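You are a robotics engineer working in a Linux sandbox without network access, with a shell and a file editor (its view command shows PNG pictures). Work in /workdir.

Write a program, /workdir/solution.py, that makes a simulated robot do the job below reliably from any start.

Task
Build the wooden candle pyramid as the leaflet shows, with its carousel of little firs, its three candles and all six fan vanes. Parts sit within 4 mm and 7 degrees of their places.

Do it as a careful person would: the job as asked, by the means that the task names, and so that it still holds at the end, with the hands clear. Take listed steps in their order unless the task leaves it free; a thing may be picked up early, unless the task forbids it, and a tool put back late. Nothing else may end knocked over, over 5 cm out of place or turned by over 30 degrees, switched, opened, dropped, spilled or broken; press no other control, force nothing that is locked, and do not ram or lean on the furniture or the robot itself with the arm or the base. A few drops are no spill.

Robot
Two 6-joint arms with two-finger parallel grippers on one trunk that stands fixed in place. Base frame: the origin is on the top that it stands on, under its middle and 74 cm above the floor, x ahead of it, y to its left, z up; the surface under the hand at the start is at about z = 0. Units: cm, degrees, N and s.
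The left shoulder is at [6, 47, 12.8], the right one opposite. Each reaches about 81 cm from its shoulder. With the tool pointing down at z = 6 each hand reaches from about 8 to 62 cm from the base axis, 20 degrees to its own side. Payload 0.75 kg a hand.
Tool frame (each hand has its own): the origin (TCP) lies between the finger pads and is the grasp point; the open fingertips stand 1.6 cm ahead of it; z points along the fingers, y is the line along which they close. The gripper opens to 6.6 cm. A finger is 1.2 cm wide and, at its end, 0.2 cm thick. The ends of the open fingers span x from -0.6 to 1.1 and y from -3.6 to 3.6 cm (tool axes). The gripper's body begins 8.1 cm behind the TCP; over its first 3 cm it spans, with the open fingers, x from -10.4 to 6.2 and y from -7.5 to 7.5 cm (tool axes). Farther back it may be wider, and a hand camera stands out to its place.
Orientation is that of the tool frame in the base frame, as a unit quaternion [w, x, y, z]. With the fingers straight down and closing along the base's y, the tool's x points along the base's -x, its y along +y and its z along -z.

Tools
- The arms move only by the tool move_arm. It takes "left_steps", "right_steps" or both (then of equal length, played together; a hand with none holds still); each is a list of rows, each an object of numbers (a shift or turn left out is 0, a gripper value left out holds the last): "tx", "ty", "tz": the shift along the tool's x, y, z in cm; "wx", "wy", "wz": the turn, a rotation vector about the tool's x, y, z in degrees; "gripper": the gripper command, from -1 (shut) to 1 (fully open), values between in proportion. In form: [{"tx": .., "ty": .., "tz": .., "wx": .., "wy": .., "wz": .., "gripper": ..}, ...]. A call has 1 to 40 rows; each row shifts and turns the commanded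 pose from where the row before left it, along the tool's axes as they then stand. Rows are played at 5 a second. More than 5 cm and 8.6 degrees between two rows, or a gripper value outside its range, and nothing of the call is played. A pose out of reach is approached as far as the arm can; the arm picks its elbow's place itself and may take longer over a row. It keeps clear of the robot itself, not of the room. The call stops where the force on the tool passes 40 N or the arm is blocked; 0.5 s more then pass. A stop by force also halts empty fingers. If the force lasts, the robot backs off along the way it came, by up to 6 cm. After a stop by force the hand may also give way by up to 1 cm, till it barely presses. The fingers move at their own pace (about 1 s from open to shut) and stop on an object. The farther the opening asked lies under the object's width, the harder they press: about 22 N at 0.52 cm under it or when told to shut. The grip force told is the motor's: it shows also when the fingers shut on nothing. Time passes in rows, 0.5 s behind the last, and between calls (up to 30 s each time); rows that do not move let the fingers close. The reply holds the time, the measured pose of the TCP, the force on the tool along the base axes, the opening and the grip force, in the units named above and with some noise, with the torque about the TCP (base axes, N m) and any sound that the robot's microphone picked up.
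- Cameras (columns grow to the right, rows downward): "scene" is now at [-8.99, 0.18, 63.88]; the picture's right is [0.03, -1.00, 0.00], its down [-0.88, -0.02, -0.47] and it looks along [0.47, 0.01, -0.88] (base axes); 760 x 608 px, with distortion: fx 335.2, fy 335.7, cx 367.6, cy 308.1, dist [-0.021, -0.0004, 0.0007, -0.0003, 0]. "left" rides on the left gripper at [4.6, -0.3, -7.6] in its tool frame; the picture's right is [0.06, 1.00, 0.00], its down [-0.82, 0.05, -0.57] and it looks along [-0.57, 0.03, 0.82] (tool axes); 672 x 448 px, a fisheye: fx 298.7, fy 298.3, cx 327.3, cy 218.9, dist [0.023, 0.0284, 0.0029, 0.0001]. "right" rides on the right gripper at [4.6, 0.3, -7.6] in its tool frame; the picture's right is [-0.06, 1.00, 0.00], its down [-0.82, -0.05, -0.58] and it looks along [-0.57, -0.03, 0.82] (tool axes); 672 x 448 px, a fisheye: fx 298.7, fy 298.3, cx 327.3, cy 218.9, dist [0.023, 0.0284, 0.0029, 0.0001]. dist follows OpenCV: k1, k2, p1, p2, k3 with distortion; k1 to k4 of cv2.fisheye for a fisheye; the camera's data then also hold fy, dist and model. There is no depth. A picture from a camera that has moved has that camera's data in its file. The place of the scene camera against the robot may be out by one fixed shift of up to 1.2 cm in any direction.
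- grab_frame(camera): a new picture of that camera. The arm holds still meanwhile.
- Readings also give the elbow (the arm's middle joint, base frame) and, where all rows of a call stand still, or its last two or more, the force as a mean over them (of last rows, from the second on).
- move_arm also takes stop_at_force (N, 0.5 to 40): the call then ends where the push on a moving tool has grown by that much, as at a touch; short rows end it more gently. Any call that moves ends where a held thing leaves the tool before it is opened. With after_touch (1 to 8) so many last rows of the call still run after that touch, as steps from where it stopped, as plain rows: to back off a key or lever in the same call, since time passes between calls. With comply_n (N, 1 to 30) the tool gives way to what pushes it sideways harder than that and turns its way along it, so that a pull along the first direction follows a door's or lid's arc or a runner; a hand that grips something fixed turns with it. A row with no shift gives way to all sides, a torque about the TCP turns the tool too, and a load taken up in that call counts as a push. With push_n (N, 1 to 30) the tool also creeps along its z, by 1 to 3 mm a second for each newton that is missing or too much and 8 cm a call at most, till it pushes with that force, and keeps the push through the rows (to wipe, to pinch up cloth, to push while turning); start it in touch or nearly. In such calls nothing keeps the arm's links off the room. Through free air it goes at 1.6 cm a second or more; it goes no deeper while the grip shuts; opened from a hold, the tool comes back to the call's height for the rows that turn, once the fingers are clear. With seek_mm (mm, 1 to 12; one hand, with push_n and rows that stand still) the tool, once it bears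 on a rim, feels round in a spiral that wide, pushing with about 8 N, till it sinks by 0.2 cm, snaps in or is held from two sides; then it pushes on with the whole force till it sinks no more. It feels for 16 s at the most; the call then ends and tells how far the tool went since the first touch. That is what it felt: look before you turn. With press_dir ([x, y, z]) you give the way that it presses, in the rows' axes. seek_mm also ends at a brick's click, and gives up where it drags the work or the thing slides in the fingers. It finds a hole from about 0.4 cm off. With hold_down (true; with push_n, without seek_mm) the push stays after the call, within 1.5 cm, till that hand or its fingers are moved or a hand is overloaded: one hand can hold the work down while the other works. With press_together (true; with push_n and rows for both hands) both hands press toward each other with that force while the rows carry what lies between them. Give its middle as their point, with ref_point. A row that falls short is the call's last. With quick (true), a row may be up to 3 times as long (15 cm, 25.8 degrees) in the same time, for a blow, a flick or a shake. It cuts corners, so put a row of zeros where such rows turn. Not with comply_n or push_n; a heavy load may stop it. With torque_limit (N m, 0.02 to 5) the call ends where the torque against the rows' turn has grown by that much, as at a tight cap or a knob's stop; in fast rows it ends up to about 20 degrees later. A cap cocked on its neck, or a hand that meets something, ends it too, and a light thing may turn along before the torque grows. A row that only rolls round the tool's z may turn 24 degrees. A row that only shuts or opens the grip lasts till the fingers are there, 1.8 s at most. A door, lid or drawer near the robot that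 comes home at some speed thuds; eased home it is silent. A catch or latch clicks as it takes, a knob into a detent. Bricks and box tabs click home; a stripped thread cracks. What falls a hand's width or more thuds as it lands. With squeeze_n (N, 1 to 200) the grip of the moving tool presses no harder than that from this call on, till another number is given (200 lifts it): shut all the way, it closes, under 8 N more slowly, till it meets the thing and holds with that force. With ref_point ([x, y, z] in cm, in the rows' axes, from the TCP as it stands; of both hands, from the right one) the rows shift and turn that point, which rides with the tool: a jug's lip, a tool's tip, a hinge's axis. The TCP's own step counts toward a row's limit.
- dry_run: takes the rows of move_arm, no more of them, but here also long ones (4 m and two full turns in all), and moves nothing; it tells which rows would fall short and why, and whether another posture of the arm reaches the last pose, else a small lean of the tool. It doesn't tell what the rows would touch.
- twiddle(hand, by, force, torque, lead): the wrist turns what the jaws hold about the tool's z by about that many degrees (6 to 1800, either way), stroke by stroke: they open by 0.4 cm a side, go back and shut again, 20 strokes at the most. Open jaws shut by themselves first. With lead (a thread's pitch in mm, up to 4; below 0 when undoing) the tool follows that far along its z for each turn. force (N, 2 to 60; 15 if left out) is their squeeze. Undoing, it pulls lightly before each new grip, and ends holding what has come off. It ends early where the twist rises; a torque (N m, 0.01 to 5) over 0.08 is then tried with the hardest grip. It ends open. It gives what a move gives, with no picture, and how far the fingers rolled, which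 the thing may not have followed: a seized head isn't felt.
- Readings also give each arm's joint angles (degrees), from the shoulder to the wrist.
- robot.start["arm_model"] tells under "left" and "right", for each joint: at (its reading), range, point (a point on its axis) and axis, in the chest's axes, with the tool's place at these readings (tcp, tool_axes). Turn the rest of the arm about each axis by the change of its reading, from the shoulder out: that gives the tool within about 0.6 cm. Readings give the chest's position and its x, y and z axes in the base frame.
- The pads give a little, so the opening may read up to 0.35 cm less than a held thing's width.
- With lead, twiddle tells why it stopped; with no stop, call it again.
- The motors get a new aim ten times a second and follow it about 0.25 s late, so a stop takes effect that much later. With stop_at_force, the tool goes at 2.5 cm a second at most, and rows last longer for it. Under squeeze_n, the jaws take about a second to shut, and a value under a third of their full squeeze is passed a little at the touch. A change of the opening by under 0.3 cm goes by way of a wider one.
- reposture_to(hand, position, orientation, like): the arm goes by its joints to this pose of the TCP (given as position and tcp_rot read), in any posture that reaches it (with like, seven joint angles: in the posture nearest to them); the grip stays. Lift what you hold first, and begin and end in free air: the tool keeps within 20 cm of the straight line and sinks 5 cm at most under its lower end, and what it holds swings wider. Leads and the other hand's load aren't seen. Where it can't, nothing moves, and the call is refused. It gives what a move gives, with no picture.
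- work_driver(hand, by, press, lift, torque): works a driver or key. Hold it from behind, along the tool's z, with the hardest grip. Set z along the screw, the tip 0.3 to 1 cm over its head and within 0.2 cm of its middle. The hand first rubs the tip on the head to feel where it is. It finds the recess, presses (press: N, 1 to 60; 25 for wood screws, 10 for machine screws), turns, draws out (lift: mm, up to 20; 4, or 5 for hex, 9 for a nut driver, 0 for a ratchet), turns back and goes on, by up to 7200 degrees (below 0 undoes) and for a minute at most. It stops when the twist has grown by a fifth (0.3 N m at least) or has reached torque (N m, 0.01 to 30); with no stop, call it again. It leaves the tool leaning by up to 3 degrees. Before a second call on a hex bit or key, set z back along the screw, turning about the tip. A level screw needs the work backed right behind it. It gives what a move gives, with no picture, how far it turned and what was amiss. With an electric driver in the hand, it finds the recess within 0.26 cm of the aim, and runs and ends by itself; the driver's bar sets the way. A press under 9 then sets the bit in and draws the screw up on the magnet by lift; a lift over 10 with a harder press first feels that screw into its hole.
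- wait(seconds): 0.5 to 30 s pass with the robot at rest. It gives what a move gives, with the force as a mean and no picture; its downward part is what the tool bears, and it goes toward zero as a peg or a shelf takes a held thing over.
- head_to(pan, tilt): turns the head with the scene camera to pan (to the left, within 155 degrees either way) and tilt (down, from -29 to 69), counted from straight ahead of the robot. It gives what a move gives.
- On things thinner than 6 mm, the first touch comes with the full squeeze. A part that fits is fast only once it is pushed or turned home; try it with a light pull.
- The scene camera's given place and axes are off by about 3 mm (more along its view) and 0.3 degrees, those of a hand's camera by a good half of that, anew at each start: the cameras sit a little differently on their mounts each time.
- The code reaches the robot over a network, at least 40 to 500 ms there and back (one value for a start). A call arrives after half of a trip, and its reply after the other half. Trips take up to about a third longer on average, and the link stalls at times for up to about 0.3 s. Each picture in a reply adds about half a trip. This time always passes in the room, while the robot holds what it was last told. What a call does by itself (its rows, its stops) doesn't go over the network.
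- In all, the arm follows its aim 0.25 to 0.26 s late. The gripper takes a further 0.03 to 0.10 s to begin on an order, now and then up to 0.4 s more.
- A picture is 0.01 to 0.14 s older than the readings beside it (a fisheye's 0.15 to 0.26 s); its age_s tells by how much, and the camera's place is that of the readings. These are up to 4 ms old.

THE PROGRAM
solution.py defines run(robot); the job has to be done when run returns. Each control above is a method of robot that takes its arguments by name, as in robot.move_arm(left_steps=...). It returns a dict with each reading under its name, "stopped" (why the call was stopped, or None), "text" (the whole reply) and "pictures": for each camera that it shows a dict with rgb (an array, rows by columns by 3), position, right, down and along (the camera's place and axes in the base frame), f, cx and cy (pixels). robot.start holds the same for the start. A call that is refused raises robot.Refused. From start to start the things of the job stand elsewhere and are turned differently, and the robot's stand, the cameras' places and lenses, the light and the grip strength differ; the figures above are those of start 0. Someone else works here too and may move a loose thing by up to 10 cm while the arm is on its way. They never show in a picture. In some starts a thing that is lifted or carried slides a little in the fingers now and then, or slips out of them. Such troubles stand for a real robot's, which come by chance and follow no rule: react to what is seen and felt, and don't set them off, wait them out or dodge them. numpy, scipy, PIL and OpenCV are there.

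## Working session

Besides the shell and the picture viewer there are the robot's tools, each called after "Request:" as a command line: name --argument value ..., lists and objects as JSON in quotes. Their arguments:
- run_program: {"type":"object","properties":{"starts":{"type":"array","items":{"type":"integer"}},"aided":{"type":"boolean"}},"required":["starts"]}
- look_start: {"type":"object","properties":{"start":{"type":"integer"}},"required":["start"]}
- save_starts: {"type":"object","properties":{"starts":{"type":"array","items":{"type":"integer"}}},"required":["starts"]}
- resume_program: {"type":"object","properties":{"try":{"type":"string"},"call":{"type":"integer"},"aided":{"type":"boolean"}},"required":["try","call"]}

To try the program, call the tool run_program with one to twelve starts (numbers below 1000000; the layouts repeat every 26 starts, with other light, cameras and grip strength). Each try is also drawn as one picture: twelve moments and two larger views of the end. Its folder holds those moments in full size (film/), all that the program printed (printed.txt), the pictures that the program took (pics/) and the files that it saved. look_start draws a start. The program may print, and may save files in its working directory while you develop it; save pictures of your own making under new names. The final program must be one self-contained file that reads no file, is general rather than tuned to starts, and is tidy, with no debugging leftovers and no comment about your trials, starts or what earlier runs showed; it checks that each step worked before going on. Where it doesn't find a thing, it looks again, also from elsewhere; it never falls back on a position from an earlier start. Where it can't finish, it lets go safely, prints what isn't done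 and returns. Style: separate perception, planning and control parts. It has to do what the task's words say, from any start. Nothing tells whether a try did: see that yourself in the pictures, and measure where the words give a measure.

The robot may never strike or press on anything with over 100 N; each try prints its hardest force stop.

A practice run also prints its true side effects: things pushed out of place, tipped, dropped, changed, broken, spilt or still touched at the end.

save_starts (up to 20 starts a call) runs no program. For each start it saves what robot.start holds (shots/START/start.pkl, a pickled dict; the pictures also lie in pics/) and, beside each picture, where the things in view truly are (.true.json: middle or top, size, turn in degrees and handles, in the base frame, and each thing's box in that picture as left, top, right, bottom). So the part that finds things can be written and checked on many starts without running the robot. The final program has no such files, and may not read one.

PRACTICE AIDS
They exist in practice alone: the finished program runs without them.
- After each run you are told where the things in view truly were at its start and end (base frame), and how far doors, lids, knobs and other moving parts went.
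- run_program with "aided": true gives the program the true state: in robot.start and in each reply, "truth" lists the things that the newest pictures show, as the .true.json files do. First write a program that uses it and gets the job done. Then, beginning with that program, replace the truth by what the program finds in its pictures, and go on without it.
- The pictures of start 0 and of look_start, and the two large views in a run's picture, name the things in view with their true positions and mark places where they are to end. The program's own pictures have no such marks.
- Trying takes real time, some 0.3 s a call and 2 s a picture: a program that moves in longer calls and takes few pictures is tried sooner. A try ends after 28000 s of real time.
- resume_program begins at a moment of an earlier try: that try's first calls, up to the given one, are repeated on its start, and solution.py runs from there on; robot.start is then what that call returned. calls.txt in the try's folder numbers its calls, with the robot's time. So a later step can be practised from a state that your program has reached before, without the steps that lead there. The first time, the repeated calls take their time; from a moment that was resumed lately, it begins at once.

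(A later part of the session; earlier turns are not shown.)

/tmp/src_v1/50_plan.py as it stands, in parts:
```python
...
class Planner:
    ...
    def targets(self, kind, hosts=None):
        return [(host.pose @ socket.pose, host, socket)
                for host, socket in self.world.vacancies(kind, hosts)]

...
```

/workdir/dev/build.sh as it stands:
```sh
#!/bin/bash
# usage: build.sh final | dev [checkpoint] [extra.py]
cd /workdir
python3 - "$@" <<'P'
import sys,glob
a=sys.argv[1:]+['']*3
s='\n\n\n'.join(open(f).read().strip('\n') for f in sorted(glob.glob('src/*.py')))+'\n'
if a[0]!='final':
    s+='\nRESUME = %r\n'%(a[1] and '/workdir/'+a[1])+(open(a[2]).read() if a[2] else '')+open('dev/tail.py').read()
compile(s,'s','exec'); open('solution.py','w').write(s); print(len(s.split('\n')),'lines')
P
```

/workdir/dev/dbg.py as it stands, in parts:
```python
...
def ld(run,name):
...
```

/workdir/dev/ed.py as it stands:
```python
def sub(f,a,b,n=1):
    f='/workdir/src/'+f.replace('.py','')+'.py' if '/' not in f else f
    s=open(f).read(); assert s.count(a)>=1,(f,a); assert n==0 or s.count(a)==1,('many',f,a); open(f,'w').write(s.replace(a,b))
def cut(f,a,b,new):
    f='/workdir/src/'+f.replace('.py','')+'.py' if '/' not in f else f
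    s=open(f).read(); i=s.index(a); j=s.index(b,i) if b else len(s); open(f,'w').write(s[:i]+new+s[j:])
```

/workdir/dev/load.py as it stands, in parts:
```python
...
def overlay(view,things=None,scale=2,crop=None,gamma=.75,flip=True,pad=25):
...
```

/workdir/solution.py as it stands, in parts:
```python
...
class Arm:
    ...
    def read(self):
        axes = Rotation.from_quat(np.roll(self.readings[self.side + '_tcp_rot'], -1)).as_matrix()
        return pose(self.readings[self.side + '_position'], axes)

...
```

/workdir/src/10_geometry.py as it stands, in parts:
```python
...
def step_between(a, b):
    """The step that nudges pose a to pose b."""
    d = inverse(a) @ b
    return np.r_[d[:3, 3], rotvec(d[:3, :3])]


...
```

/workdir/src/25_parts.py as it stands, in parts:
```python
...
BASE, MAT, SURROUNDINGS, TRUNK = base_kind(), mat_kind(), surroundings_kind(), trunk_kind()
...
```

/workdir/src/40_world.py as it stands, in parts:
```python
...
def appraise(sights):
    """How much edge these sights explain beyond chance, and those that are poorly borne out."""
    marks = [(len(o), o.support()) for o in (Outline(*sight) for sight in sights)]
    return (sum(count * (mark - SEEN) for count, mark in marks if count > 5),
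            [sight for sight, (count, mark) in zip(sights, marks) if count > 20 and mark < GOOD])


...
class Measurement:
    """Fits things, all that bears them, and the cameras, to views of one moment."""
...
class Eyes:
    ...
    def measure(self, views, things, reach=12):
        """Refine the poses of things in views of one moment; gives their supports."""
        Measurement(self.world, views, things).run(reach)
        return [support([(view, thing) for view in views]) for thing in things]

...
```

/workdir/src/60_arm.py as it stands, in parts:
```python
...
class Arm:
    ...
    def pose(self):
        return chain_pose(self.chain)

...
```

View /tmp/a.png

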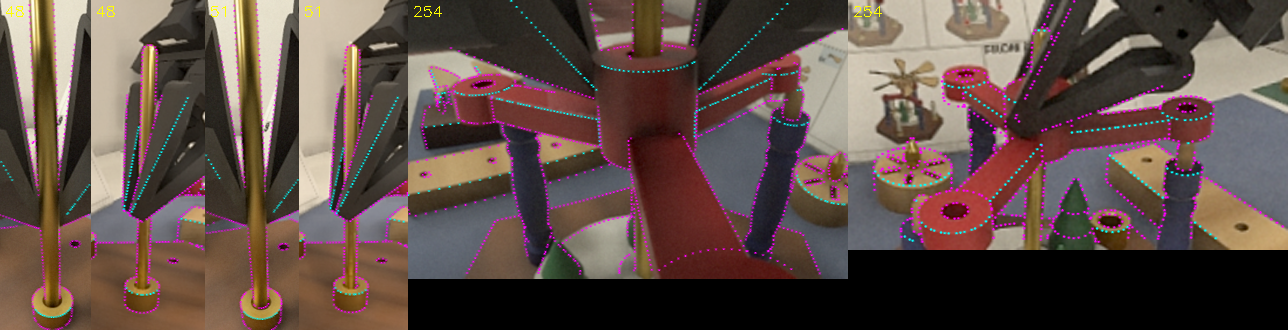

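```bash
cd /workdir/dev; grep -n -E "^.?0*(22[89]|2[345][0-9]|26[0-9]) " ../runs/021_start302/log.txt | cut -c1-200; head -3 ../runs/021_start302/log.txt; cat > t87.py <<'E'
from t84 import *
run,n=sys.argv[1],int(sys.argv[2])
orig=Measurement.match_ends; ims=[]
for on in (0,1):
    E,vs,ts,arg=ld(run,'%04d_measure'%n); p=ts[0]; P=p.pose.copy(); L=p.link.pose.copy()
    def me(self,t):
        print('before',appraise(self.sights)[0],step_between(L,t.link.pose))
        if on:
            st=t.link.pose; m=[]
            for s in np.arange(-12,13)/5:
                t.link.pose=st@pose(s*Z); m.append(appraise([(v,t) for v in vs])[0])
            t.link.pose=st; print(np.round(m))
            orig(self,t); print('after',appraise(self.sights)[0],step_between(L,t.link.pose))
    Measurement.match_ends=me
    print(E.measure(vs,ts),step_between(L,p.link.pose),step_between(ts[1].pose,p.pose),appraise(list(product(vs,ts)))[0],[step_between(np.eye(4),v.trim.pose) for v in vs])
    ims.append(np.hstack([cv2.resize(np.ascontiguousarray(overlay(v,[t for t in v.things if getattr(t,'kind',None) not in (MAT,TRUNK)],640,p,pad=40)),(640,420)) for v in vs]))
cv2.imwrite('/tmp/a.png',np.vstack(ims)[...,::-1])
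E
python3 t87.py 021_start302 254
```

```text
509:[228 585s]    mv r n32  g[] F[5.0, 8.4, 0.6] w2.59 gf32.6  | right joints allow a turn about the tool's z of: [180.0, -160.0] at [34.33  5.24 22.23]
510:[228 585s]       miss [-0.06  0.1   0.34] dq [-0.   -0.26  0.03  0.41 -0.38  0.  ]
511:[229 590s]    mv l n18  g[1.0] F[0.2, -1.1, 2.0] w6.59 gf0.0  | left joints allow a turn about the tool's z of: [260.0, -90.0] at [22.6  11.31 24.13]
512:[229 590s]       miss [-0.04  0.14  0.48] dq [-0.   -0.72 -0.18 -0.38  0.1   0.28]
513:[229 590s]  watch 2 [22.6  11.31 24.13]
514:[231 590s]   measure ['yoke@[34.39  5.29 19.07] tilt2.1 yaw121 0.29', 'base@[34.03  5.72  0.  ] tilt0.0 yaw60 0.48', 'pillar@[30.75 11.46  0.78] tilt0.7 yaw50 0.74', 'pillar@[30.7   0.01  0.71] ti
515:[231 590s]   hold w2.48 moved in hand [-0.08  0.21 -0.02  0.96 -0.81  0.79]
516:[231 590s]   rel 3 [-0.31 -0.18  1.13  2.12 -0.16  1.38]
517:[232 598s]    mv r n4  g[] F[-1.6, -2.0, 1.0] w2.48 gf32.9  | right joints allow a turn about the tool's z of: [180.0, -160.0] at [34.25  5.24 21.26]
518:[232 598s]       miss [-0.1   0.13  0.31] dq [-0.    0.01 -0.52  0.55  0.33 -0.28]
519:[233 600s]    mv r n5  g[] F[2.0, 0.5, 2.3] w2.48 gf33.1  | right joints allow a turn about the tool's z of: [180.0, -160.0] at [34.2   5.41 21.64]
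520:[233 600s]       miss [-0.05 -0.03 -0.06] dq [ 0.07 -0.17  0.41 -0.12 -0.33  0.18]
521:[233 600s]   settled [-0.05 -0.03 -0.06]
522:[233 600s]   rel 3 [ 0.   -0.06  0.51  0.07  0.03  0.1 ]
523:[234 602s]    mv r n5  g[] F[3.3, 4.1, 9.1] w2.48 gf33.0  | right joints allow a turn about the tool's z of: [180.0, -160.0] at [34.35  5.64 21.12]
524:[234 602s]       miss [-0.2  -0.27 -0.89] dq [ 0.03  0.28  0.61 -0.05  0.67  0.04]
525:[235 606s]    mv r n14  g[] F[-2.0, -6.2, 3.1] w2.48 gf32.6  | right joints allow a turn about the tool's z of: [180.0, -160.0] at [34.24  5.38 21.14]
526:[235 606s]       miss [-0.09 -0.01 -0.92] dq [ 0.07  0.64  0.29 -0.    0.2   0.06]
527:[235 606s]   stirred [-0.11 -0.26  0.02]
528:[235 606s]   pushed [-0.24 -0.05  6.45 -0.99 -0.54 -0.04] r n14  g[] F[-2.0, -6.2, 3.1] w2.48 gf32
529:[237 606s]   measure ['yoke@[34.14  5.69 17.94] tilt1.4 yaw120 0.29', 'base@[33.93  5.71  0.  ] tilt0.0 yaw60 0.46', 'pillar@[30.65 11.45  0.82] tilt0.8 yaw50 0.73', 'pillar@[30.61  0.01  0.7 ] ti
530:[237 606s]   hold w2.48 moved in hand [ 0.12 -0.1  -0.06  0.19 -0.8   0.34]
531:[237 606s]   rel 3 [-0.1  -0.17  0.03 -0.42 -1.28  0.44]
532:[238 614s]    mv r n1  g[] F[0.1, -0.4, -3.5] w2.48 gf32.9  | right joints allow a turn about the tool's z of: [180.0, -160.0] at [34.08  5.36 21.45]
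533:[238 614s]       miss [0.1  0.04 0.55] dq [-0.07 -0.3  -0.27  0.06 -0.17  0.02]
534:[240 614s]   measure ['yoke@[33.93  5.37 18.15] tilt2.0 yaw120 0.26', 'base@[34.02  5.74  0.  ] tilt0.0 yaw60 0.54', 'pillar@[30.75 11.48  0.79] tilt0.5 yaw50 0.74', 'pillar@[30.69  0.03  0.75] ti
535:[240 614s]   hold w2.48 moved in hand [-0.18  0.17  0.11  2.2   2.   -0.17]
536:[240 614s]   rel 3 [-0.25  0.2   0.25  1.6   1.15  0.  ]
537:[241 624s]    mv r n5  g[] F[0.3, 0.4, 1.8] w2.48 gf32.6  | right joints allow a turn about the tool's z of: [180.0, -160.0] at [33.95  5.55 21.84]
538:[241 624s]       miss [ 0.06  0.02 -0.35] dq [-0.05  0.43 -0.24  0.01  0.35 -0.13]
539:[242 625s]    mv r n4  g[] F[1.1, 0.9, 2.8] w2.48 gf33.2  | right joints allow a turn about the tool's z of: [180.0, -160.0] at [34.12  5.54 21.56]
540:[242 625s]       miss [-0.11  0.03 -0.07] dq [ 0.13  0.01  0.08 -0.1   0.01  0.12]
541:[243 627s]    mv r n4  g[] F[-0.8, -1.1, 1.2] w2.48 gf32.7  | right joints allow a turn about the tool's z of: [180.0, -160.0] at [34.09  5.61 21.49]
542:[243 627s]       miss [-0.08 -0.04  0.  ] dq [ 0.03 -0.11  0.12  0.07  0.08 -0.22]
543:[243 627s]   settled [-0.08 -0.05  0.  ]
544:[243 627s]   rel 3 [-0.   -0.09  0.45 -0.03 -0.11 -0.2 ]
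545:[244 629s]    mv r n5  g[] F[-0.5, -1.0, 0.9] w2.48 gf33.1  | right joints allow a turn about the tool's z of: [180.0, -160.0] at [33.91  5.57 20.11]
546:[244 629s]       miss [ 0.09 -0.    0.03] dq [-0.08  0.08 -0.18 -0.02  0.1   0.07]
547:[244 629s]   pushed [ 0.02  0.14  5.47 -0.02  0.02  0.12] r n5  g[] F[-0.5, -1.0, 0.9] w2.48 gf33.
548:[246 629s]   measure ['yoke@[33.97  5.77 16.85] tilt1.6 yaw122 0.30', 'base@[34.01  5.72  0.  ] tilt0.0 yaw60 0.57', 'pillar@[30.77 11.46  0.81] tilt0.9 yaw50 0.71', 'pillar@[30.68  0.02  0.74] ti
549:[246 629s]   hold w2.48 moved in hand [ 0.06 -0.05 -0.03 -1.46 -1.47  2.03]
550:[246 629s]   rel 2 [ 0.06  0.01  4.04 -0.89 -1.35  2.59]
551:[247 641s]    mv r n7  g[] F[0.3, 0.8, 1.8] w2.48 gf33.3  | right joints allow a turn about the tool's z of: [180.0, -170.0] at [34.01  5.63 16.52]
552:[247 641s]       miss [ 0.04  0.   -0.09] dq [ 0.08  0.05  0.12 -0.52 -0.25  0.71]
553:[247 641s]   settled [ 0.05  0.   -0.09]
554:[249 641s]   measure ['yoke@[33.94  5.86 13.46] tilt1.5 yaw122 0.28', 'base@[33.92  5.74  0.  ] tilt0.0 yaw60 0.72', 'pillar@[30.65 11.47  0.73] tilt1.1 yaw50 0.49', 'pillar@[30.6   0.03  0.7 ] ti
555:[249 641s]   hold w2.48 moved in hand [ 0.16 -0.17 -0.07  1.31 -0.49  1.17]
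556:[249 641s]   rel 2 [ 0.09 -0.07  0.66  1.2  -0.97  1.71]
557:[250 654s]    mv r n4  g[] F[1.3, 0.1, 1.8] w2.48 gf32.2  | right joints allow a turn about the tool's z of: [170.0, -170.0] at [33.84  5.41 16.51]
558:[250 654s]       miss [-0.04 -0.   -0.  ] dq [-0.14 -0.01  0.01  0.81  0.05 -0.97]
559:[250 654s]   settled [-0.05  0.   -0.  ]
560:[250 654s]   rel 2 [-0.03 -0.04  0.45 -0.14  0.12 -0.44]
561:[251 656s]    mv r n5  g[] F[0.2, 1.1, 5.0] w2.48 gf33.0  | right joints allow a turn about the tool's z of: [170.0, -170.0] at [33.78  5.57 15.81]
562:[251 656s]       miss [ 0.03 -0.16 -0.66] dq [-0.11  0.34  0.45  0.07 -0.11  0.  ]
563:[252 659s]    mv r n14  g[] F[-2.1, -4.8, 2.3] w2.48 gf32.7  | right joints allow a turn about the tool's z of: [170.0, -170.0] at [33.79  5.59 15.77]
564:[252 659s]       miss [ 0.01 -0.18 -0.86] dq [-0.1   0.52  0.42  0.04  0.04  0.16]
565:[252 659s]   stirred [ 0.02  0.02 -0.04]
566:[252 659s]   pushed [ 0.19 -0.13  1.02 -0.91 -0.41  0.23] r n14  g[] F[-2.1, -4.8, 2.3] w2.48 gf32
567:[254 659s]   measure ['yoke@[33.87  5.77 12.82] tilt6.7 yaw120 0.27', 'base@[34.05  5.7   0.  ] tilt0.0 yaw60 0.73', 'pillar@[30.75 11.41  0.71] tilt0.7 yaw51 0.43', 'pillar@[30.75 -0.03  0.81] ti
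568:[254 659s]   hold w2.48 moved in hand [-0.15  0.21  0.38  6.48  4.44  0.32]
569:[254 659s]   rel 2 [0.15 0.12 0.01 5.11 4.27 0.05]
570:[255 672s]    mv r n1  g[] F[2.1, 2.3, -6.9] w2.48 gf33.3  | right joints allow a turn about the tool's z of: [170.0, -170.0] at [33.69  5.47 15.72]
571:[255 672s]       miss [0.11 0.17 0.8 ] dq [-0.07 -0.26 -0.83  0.29  0.39 -0.18]
572:[257 672s]   measure ['yoke@[33.78  5.66 12.86] tilt6.2 yaw121 0.26', 'base@[34.02  5.72  0.  ] tilt0.0 yaw60 0.75', 'pillar@[30.72 11.44  0.69] tilt0.6 yaw50 0.45', 'pillar@[30.72 -0.01  0.77] ti
573:[257 672s]   hold w2.48 moved in hand [ 0.09 -0.16 -0.02 -1.   -0.33  0.39]
574:[257 672s]   rel 2 [0.07 0.24 0.06 4.46 4.26 0.4 ]
575:[258 684s]    mv r n1  g[] F[0.5, 1.0, -3.5] w2.48 gf33.0  | right joints allow a turn about the tool's z of: [170.0, -170.0] at [33.52  5.45 17.  ]
576:[258 684s]       miss [ 0.11 -0.06 -0.44] dq [ 0.06  0.37  0.12 -0.89 -0.06  0.71]
577:[260 684s]   measure ['yoke@[33.65  5.8  14.08] tilt5.5 yaw121 0.27', 'base@[34.02  5.68  0.  ] tilt0.0 yaw60 0.70', 'pillar@[30.76 11.41  0.75] tilt0.4 yaw50 0.50', 'pillar@[30.69 -0.03  0.78] ti
578:[260 684s]   hold w2.48 moved in hand [-0.    0.03 -0.   -0.37 -0.12  0.58]
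579:[260 684s]   rel 2 [0.28 0.27 1.28 3.91 3.86 1.23]
580:[261 698s]    mv r n5  g[] F[1.1, 0.1, 1.7] w2.48 gf32.7  | right joints allow a turn about the tool's z of: [170.0, -180.0] at [34.01  5.18 16.45]
581:[261 698s]       miss [-0.21 -0.02 -0.34] dq [ 0.21 -0.01  0.64 -0.3  -0.54  0.13]
582:[262 700s]    mv r n4  g[] F[0.7, -0.2, 2.3] w2.48 gf33.4  | right joints allow a turn about the tool's z of: [170.0, -180.0] at [33.87  5.13 16.35]
583:[262 700s]       miss [-0.07  0.03 -0.23] dq [-0.02  0.23 -0.09  0.7   0.23 -0.34]
584:[262 700s]   settled [-0.1   0.02 -0.24]
585:[264 700s]   measure ['yoke@[34.16  5.88 13.4 ] tilt1.2 yaw119 0.26', 'base@[33.96  5.7   0.  ] tilt0.0 yaw60 0.68', 'pillar@[30.67 11.42  0.79] tilt0.5 yaw50 0.48', 'pillar@[30.66 -0.02  0.72] ti
586:[264 700s]   hold w2.48 moved in hand [ 0.06 -0.21 -0.09 -0.65  0.49 -0.78]
587:[264 700s]   rel 2 [ 0.05 -0.26  0.6  -0.93  0.72 -0.98]
588:[265 712s]    mv r n4  g[] F[1.3, 1.7, 2.3] w2.48 gf33.0  | right joints allow a turn about the tool's z of: [170.0, -170.0] at [33.5   5.07 16.16]
589:[265 712s]       miss [ 0.14 -0.06  0.05] dq [-0.17 -0.03  0.01  0.13 -0.09 -0.12]
590:[266 713s]    mv r n4  g[] F[1.0, 0.4, 2.2] w2.48 gf32.7  | right joints allow a turn about the tool's z of: [170.0, -170.0] at [33.61  5.05 16.11]
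591:[266 713s]       miss [ 0.03 -0.05  0.1 ] dq [-0.11 -0.14  0.07  0.44 -0.04 -0.12]
592:[266 713s]   settled [ 0.02 -0.03  0.1 ]
593:[266 713s]   rel 2 [ 0.04  0.    0.35 -0.08  0.34  0.16]
594:[267 715s]    mv r n5  g[] F[-0.5, 0.6, 7.1] w2.48 gf33.4  | right joints allow a turn about the tool's z of: [170.0, -170.0] at [33.59  5.32 15.81]
595:[267 715s]       miss [ 0.05 -0.32 -0.95] dq [-0.06  0.52  0.39 -0.98  0.5   1.22]
596:[268 719s]    mv r n14  g[] F[-2.0, -4.1, 2.9] w2.48 gf32.6  | right joints allow a turn about the tool's z of: [170.0, -170.0] at [33.69  5.16 15.74]
597:[268 719s]       miss [-0.05 -0.15 -0.83] dq [-0.04  0.51  0.35  0.05  0.15  0.17]
598:[268 719s]   stirred [ 0.1  -0.16 -0.07]
599:[268 719s]   pushed [ 0.13 -0.16  1.29 -0.95 -0.39  0.17] r n14  g[] F[-2.0, -4.1, 2.9] w2.48 gf32
[1 4s]    mv l n15  g[] F[1.7, -0.6, 2.9] w6.59 gf0.0  | left joints allow a turn about the tool's z of: [170.0, -170.0] at [24.93 43.1  28.  ]
[1 4s]       miss [ 0.07 -0.1  -0.  ] dq [-0.59  0.26 -0.17  0.34  0.06 -0.69]
[2 8s]    mv r n18  g[] F[2.4, 2.2, 3.2] w6.59 gf0.1  | right joints allow a turn about the tool's z of: [170.0, -170.0] at [ 24.91 -36.17  27.96]
before 72.11799006302705 [-0.11  0.1   0.03  1.26  1.58 -0.52]
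[0.7318307213979601, 0.8150307177441103, 0.6005887879746916, 0.7668605538276663, 0.731721426053813, 0.7587888496508206] [-0.3   0.29  0.12  2.13  5.04 11.53] [-0.27  0.17 12.56 -2.32  4.86 70.91] 527.7267642458187 [array([ 0.08, -0.08,  0.05, -0.12, -0.09, -0.  ]), array([ 0.06,  0.01, -0.11, -0.03, -0.1 ,  0.19])]
before 72.11799006302705 [-0.11  0.1   0.03  1.26  1.58 -0.52]
[-138. -139. -140. -140. -135. -128. -121. -124. -127. -115. -110. -105.  -78. -106. -103.  -87.  -92.  -74.  -94.  -81.  -79.  -92.  -79.  -78.  -83.]
after 88.14474415337602 [-0.07  0.11  1.02  1.28  1.83  0.31]
[0.5281648314242066, 0.8057093159120479, 0.5826407731763092, 0.7563130286433154, 0.7446342647580764, 0.747121774042018] [-0.25  0.21 -0.02  4.38  4.56 11.19] [-0.2   0.14 12.41 -0.05  5.46 70.74] 374.8531887648622 [array([ 0.16, -0.04, -0.02, -0.29, -0.25, -0.17]), array([ 0.09,  0.13, -0.02,  0.33, -0.  , -0.1 ])]
```

View /tmp/a.png

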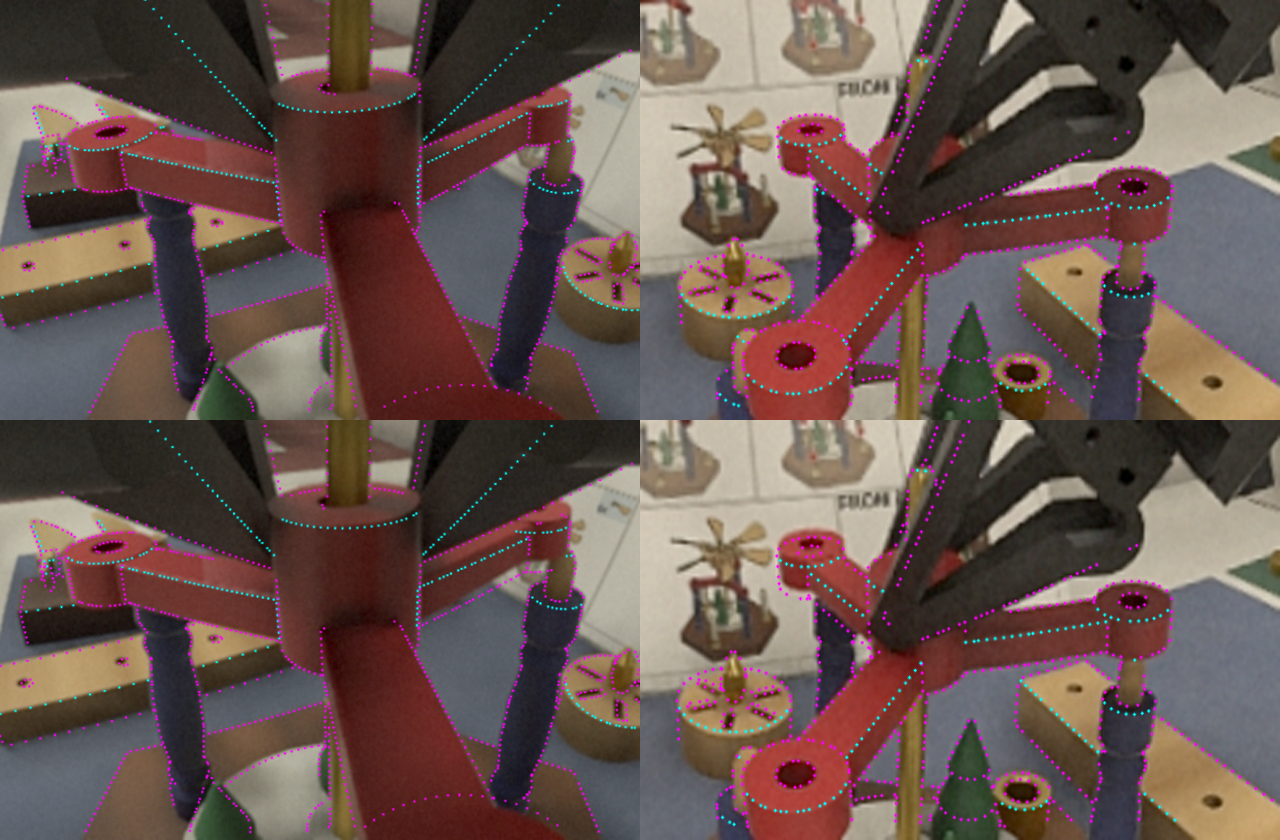

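```bash
cd /workdir/dev; python3 - <<'E'
from ed import sub
sub('40_world','''        link, start, merits = thing.link, thing.link.pose, {}
        for shift in np.arange(-12, 13) / 5:
            link.pose = start @ pose(shift * Z)
            merits[shift] = appraise(list(product(self.views, [thing])))[0] - abs(shift) - 2 * bool(shift)
        shift = max(merits, key=merits.get)
''','''        link, start, merits = thing.link, thing.link.pose, {}
        for shift in np.arange(-12, 13) / 5:
            link.pose = start @ pose(shift * Z)
            merits[shift] = appraise(list(product(self.views, [thing])))[0] - abs(shift)
        merits[0] = max(merits[0] + 2, 20)      # it takes a clear gain and a good fit to move it
        shift = max(merits, key=merits.get)
''')
E
time OMP_NUM_THREADS=1 python3 t84.py carry 12 new2
```

```text
spindle 12 bad [0 0 0 0] cpu [0.55 0.63 0.65 0.64 0.64]
disc 12 bad [1 0 0 0] cpu [0.98 1.07 1.09 1.13 1.37]
fir 12 bad [0 0 0 0] cpu [0.7  0.95 0.98 1.22 1.7 ]
pillar 12 bad [0 0 0 0] cpu [2.76 3.01 3.   2.79 2.98]
yoke 12 bad [1 0 0 1] cpu [1.99 2.7  3.3  3.39 2.72]
candle 12 bad [0 0 0 0] cpu [0.51 0.57 0.59 0.59 0.56]
hub 12 bad [0 0 0 0] cpu [0.53 0.63 0.66 0.63 0.72]
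vane 12 bad [0 0 0 0] cpu [1.2  1.53 1.94 1.95 2.09]
real	5m57.923s
user	11m42.741s
sys	0m1.024s
```

```bash
cd /workdir/dev; python3 - <<'E'
import pickle,numpy as np
o=pickle.load(open('/tmp/t84_old.pkl','rb')); n=pickle.load(open('/tmp/t84_new2.pkl','rb'))
O={r[:3]:r for r in o}
for r in n:
    if r[:3] in O:
        d=np.linalg.norm(O[r[:3]][4]-r[4])
        if d>.03 or (r[3]>.2).any(): print(r[:3],round(d,3),r[3].round(2),O[r[:3]][3].round(2))
E
python3 t87.py 021_start302 254 | cut -c1-200; python3 t87.py 021_start306 48 | cut -c1-200;  time OMP_NUM_THREADS=1 python3 mock.py 3 8 | tail
```

```text
('disc', '023_start324', 63) 0.0 [0.22 0.01 0.01 0.01] [0.21 1.5  2.05 0.17]
('yoke', '021_start302', 231) 0.0 [0.21 0.11 0.17 0.26] [0.03 0.02 0.67 0.26]
('candle', '023_start332', 264) 0.065 [0.11 0.06 0.06 0.06] [0.08 0.01 0.19 0.07]
before 72.11799006302705 [-0.11  0.1   0.03  1.26  1.58 -0.52]
[0.7318307213979601, 0.8150307177441103, 0.6005887879746916, 0.7668605538276663, 0.731721426053813, 0.7587888496508206] [-0.3   0.29  0.12  2.13  5.04 11.53] [-0.27  0.17 12.56 -2.32  4.86 70.91] 527.
before 72.11799006302705 [-0.11  0.1   0.03  1.26  1.58 -0.52]
[-138. -139. -140. -140. -135. -128. -121. -124. -127. -115. -110. -105.  -78. -106. -103.  -87.  -92.  -74.  -94.  -81.  -79.  -92.  -79.  -78.  -83.]
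after 72.11799006302705 [-0.11  0.1   0.03  1.26  1.58 -0.52]
[0.7318307213979601, 0.8150307177441103, 0.6005887879746916, 0.7668605538276663, 0.731721426053813, 0.7587888496508206] [-0.3   0.29  0.12  2.13  5.04 11.53] [-0.27  0.17 12.56 -2.32  4.86 70.91] 527.
before 327.4411873394908 [-0.4  -0.26 -0.15 -1.41  2.06  0.03]
[0.6061653564596006, 0.6299918488440004] [-0.4  -0.26 -0.15 -1.41  2.06  0.03] [ -0.05   0.01   1.32  -0.32   1.19 -70.31] 327.4411873394908 [array([ 0.01,  0.07,  0.01, -0.29, -0.18,  0.02]), array([
before 327.4411873394908 [-0.4  -0.26 -0.15 -1.41  2.06  0.03]
[53. 57. 59. 62. 63. 64. 65. 67. 69. 66. 65. 65. 62. 63. 63. 61. 61. 61. 60. 59. 58. 58. 60. 57. 56.]
after 333.6925510926005 [-0.43 -0.29 -0.99 -1.42  2.1   0.04]
[0.6404951489692244, 0.6315996408427074] [-0.43 -0.29 -0.99 -1.42  2.1   0.04] [ -0.07   0.02   0.47  -0.32   1.23 -70.29] 333.6925510926005 [array([ 0.01,  0.07,  0.01, -0.29, -0.18,  0.02]), array([
8 true todo [] pics 207 cpu 97 The pyramid is built.; calls 473 t 730.5000000000023; 
3 true todo [] pics 207 cpu 99 The pyramid is built.; calls 473 t 704.9000000000019; 
real	1m40.750s
user	3m15.919s
sys	0m0.188s
```

```bash
cd /workdir/dev; cat ../runs/025_start382/printed.txt; ls ../runs/025_start382/pics/*.png | sed 's/.*\///' | awk -F_ '$1>480 && $1<640' | tr '\n' ' '; cat mont.py; python3 mont.py 025_start382 490 565 6
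```

```text
Setback: stopped in row 13 (right hand): the held thing left the tool; the commanded pose is now the measured one
Setback: the vane is far from where it was meant to be
Setback: the vane does not go in
Setback: the vane does not go in
The pyramid is built.
484_left.png 485_right.png 489_left.png 490_right.png 492_left.png 493_right.png 497_left.png 498_right.png 505_scene.png 508_left.png 509_right.png 515_left.png 516_right.png 518_left.png 519_right.png 523_left.png 524_right.png 526_left.png 527_right.png 534_left.png 535_right.png 537_left.png 538_right.png 544_left.png 545_right.png 547_left.png 548_right.png 554_left.png 555_right.png 563_scene.png 566_left.png 567_right.png 569_left.png 570_right.png 574_left.png 575_right.png 577_left.png 578_right.png 583_left.png 584_right.png 586_left.png 587_right.png 594_left.png 595_right.png 597_left.png 598_right.png 604_left.png 605_right.png 607_left.png 608_right.png 617_scene.png 619_left.png 623_left.png 627_scene.png 629_left.png 634_left.png 637_left.png 638_right.png import sys,glob,json,cv2,numpy as np
run,a,b=sys.argv[1],int(sys.argv[2]),int(sys.argv[3]); cols=int(sys.argv[4]) if len(sys.argv)>4 else 4
W=1600//cols; H=W*2//3; tiles=[]
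for f in sorted(glob.glob('/workdir/runs/%s/pics/*.png'%run),key=lambda s:int(s.split('/')[-1].split('_')[0])):
    n=int(f.split('/')[-1].split('_')[0])
    if not a<=n<=b: continue
    im=cv2.imread(f); im=(255*(im/255.)**.75).astype(np.uint8)
    im=im[130:400,200:605] if 'scene' in f else im[::-1,::-1]
    t=cv2.resize(im,(W,H),interpolation=cv2.INTER_AREA); cv2.putText(t,f.split('/')[-1][:-4],(4,16),0,.5,(0,255,255),1); tiles.append(t)
    print(f.split('/')[-1],json.load(open(f[:-4]+'.json'))['position'])
while len(tiles)%cols: tiles.append(0*tiles[0])
cv2.imwrite('/tmp/a.png',np.vstack([np.hstack(tiles[i:i+cols]) for i in range(0,len(tiles),cols)]))
490_right.png [44.89, -12.72, 24.99]
492_left.png [28.41, 2.83, 29.26]
493_right.png [44.88, -12.64, 24.97]
497_left.png [27.65, 1.8, 29.38]
498_right.png [44.87, -12.62, 24.92]
505_scene.png [-8.63, 1.57, 64.38]
508_left.png [23.13, -0.37, 21.63]
509_right.png [43.89, -13.63, 25.36]
515_left.png [23.09, -0.11, 20.24]
516_right.png [43.91, -13.52, 25.38]
518_left.png [23.13, -0.21, 21.46]
519_right.png [43.91, -13.49, 25.38]
523_left.png [23.5, -0.0, 20.54]
524_right.png [43.9, -13.44, 25.32]
526_left.png [23.5, 0.08, 21.69]
527_right.png [43.9, -13.42, 25.31]
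534_left.png [23.5, 0.47, 20.52]
535_right.png [43.91, -13.37, 25.28]
537_left.png [23.46, 0.62, 21.49]
538_right.png [43.91, -13.36, 25.27]
544_left.png [23.53, 0.24, 20.53]
545_right.png [43.91, -13.33, 25.24]
547_left.png [23.5, 0.3, 21.69]
548_right.png [43.91, -13.32, 25.23]
554_left.png [23.45, 0.62, 20.59]
555_right.png [43.9, -13.33, 25.21]
563_scene.png [-8.63, 1.57, 64.38]
```

View /tmp/a.png

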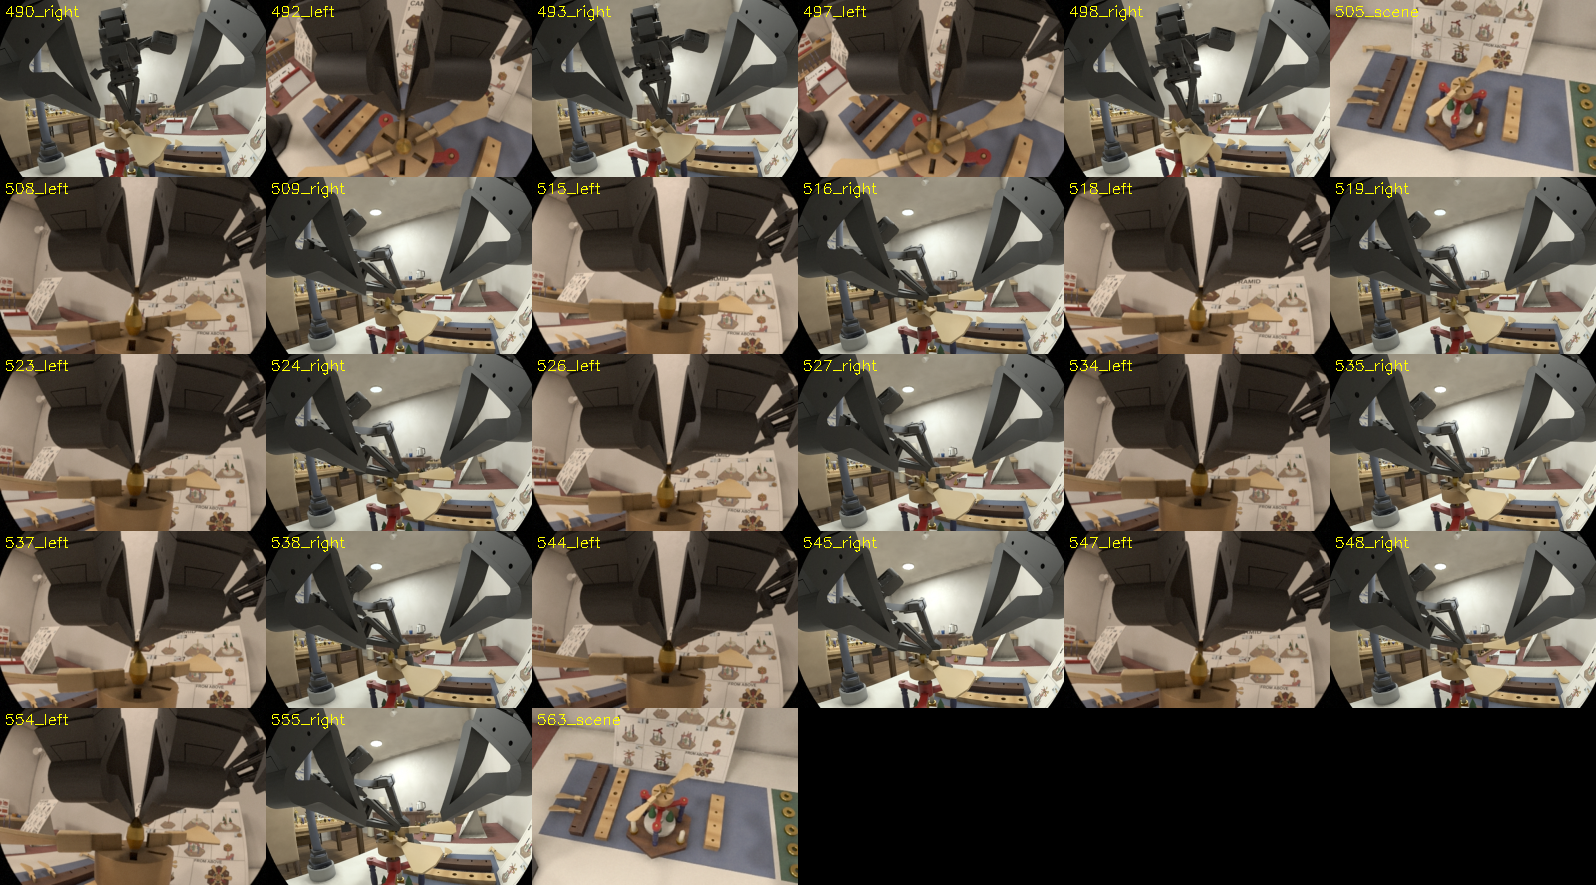

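```bash
cd /workdir; dev/build.sh final; cp solution.py dev/final_1450.py; cp -r src dev/src_bak_1450; awk 'length>110' solution.py | wc -l; python3 -m pyflakes solution.py 2>&1 | head; python3 - <<'E'
import re,ast,collections
s=open('/workdir/solution.py').read(); t=ast.parse(s)
words=collections.Counter(re.findall(r'\w+',s))
for n in ast.walk(t):
    if isinstance(n,(ast.FunctionDef,ast.ClassDef)) and words[n.name]<2: print('unused',n.name)
for n in t.body:
    if isinstance(n,ast.Assign):
        for x in ast.walk(n.targets[0]):
            if isinstance(x,ast.Name) and words[x.id]<2: print('unused',x.id)
print(re.findall(r'.*(?:open\(|truth|pickle|imwrite|sleep).*',s))
E
```

```text
2725 lines
0
python3.13: No module named pyflakes
unused __len__
[]
```

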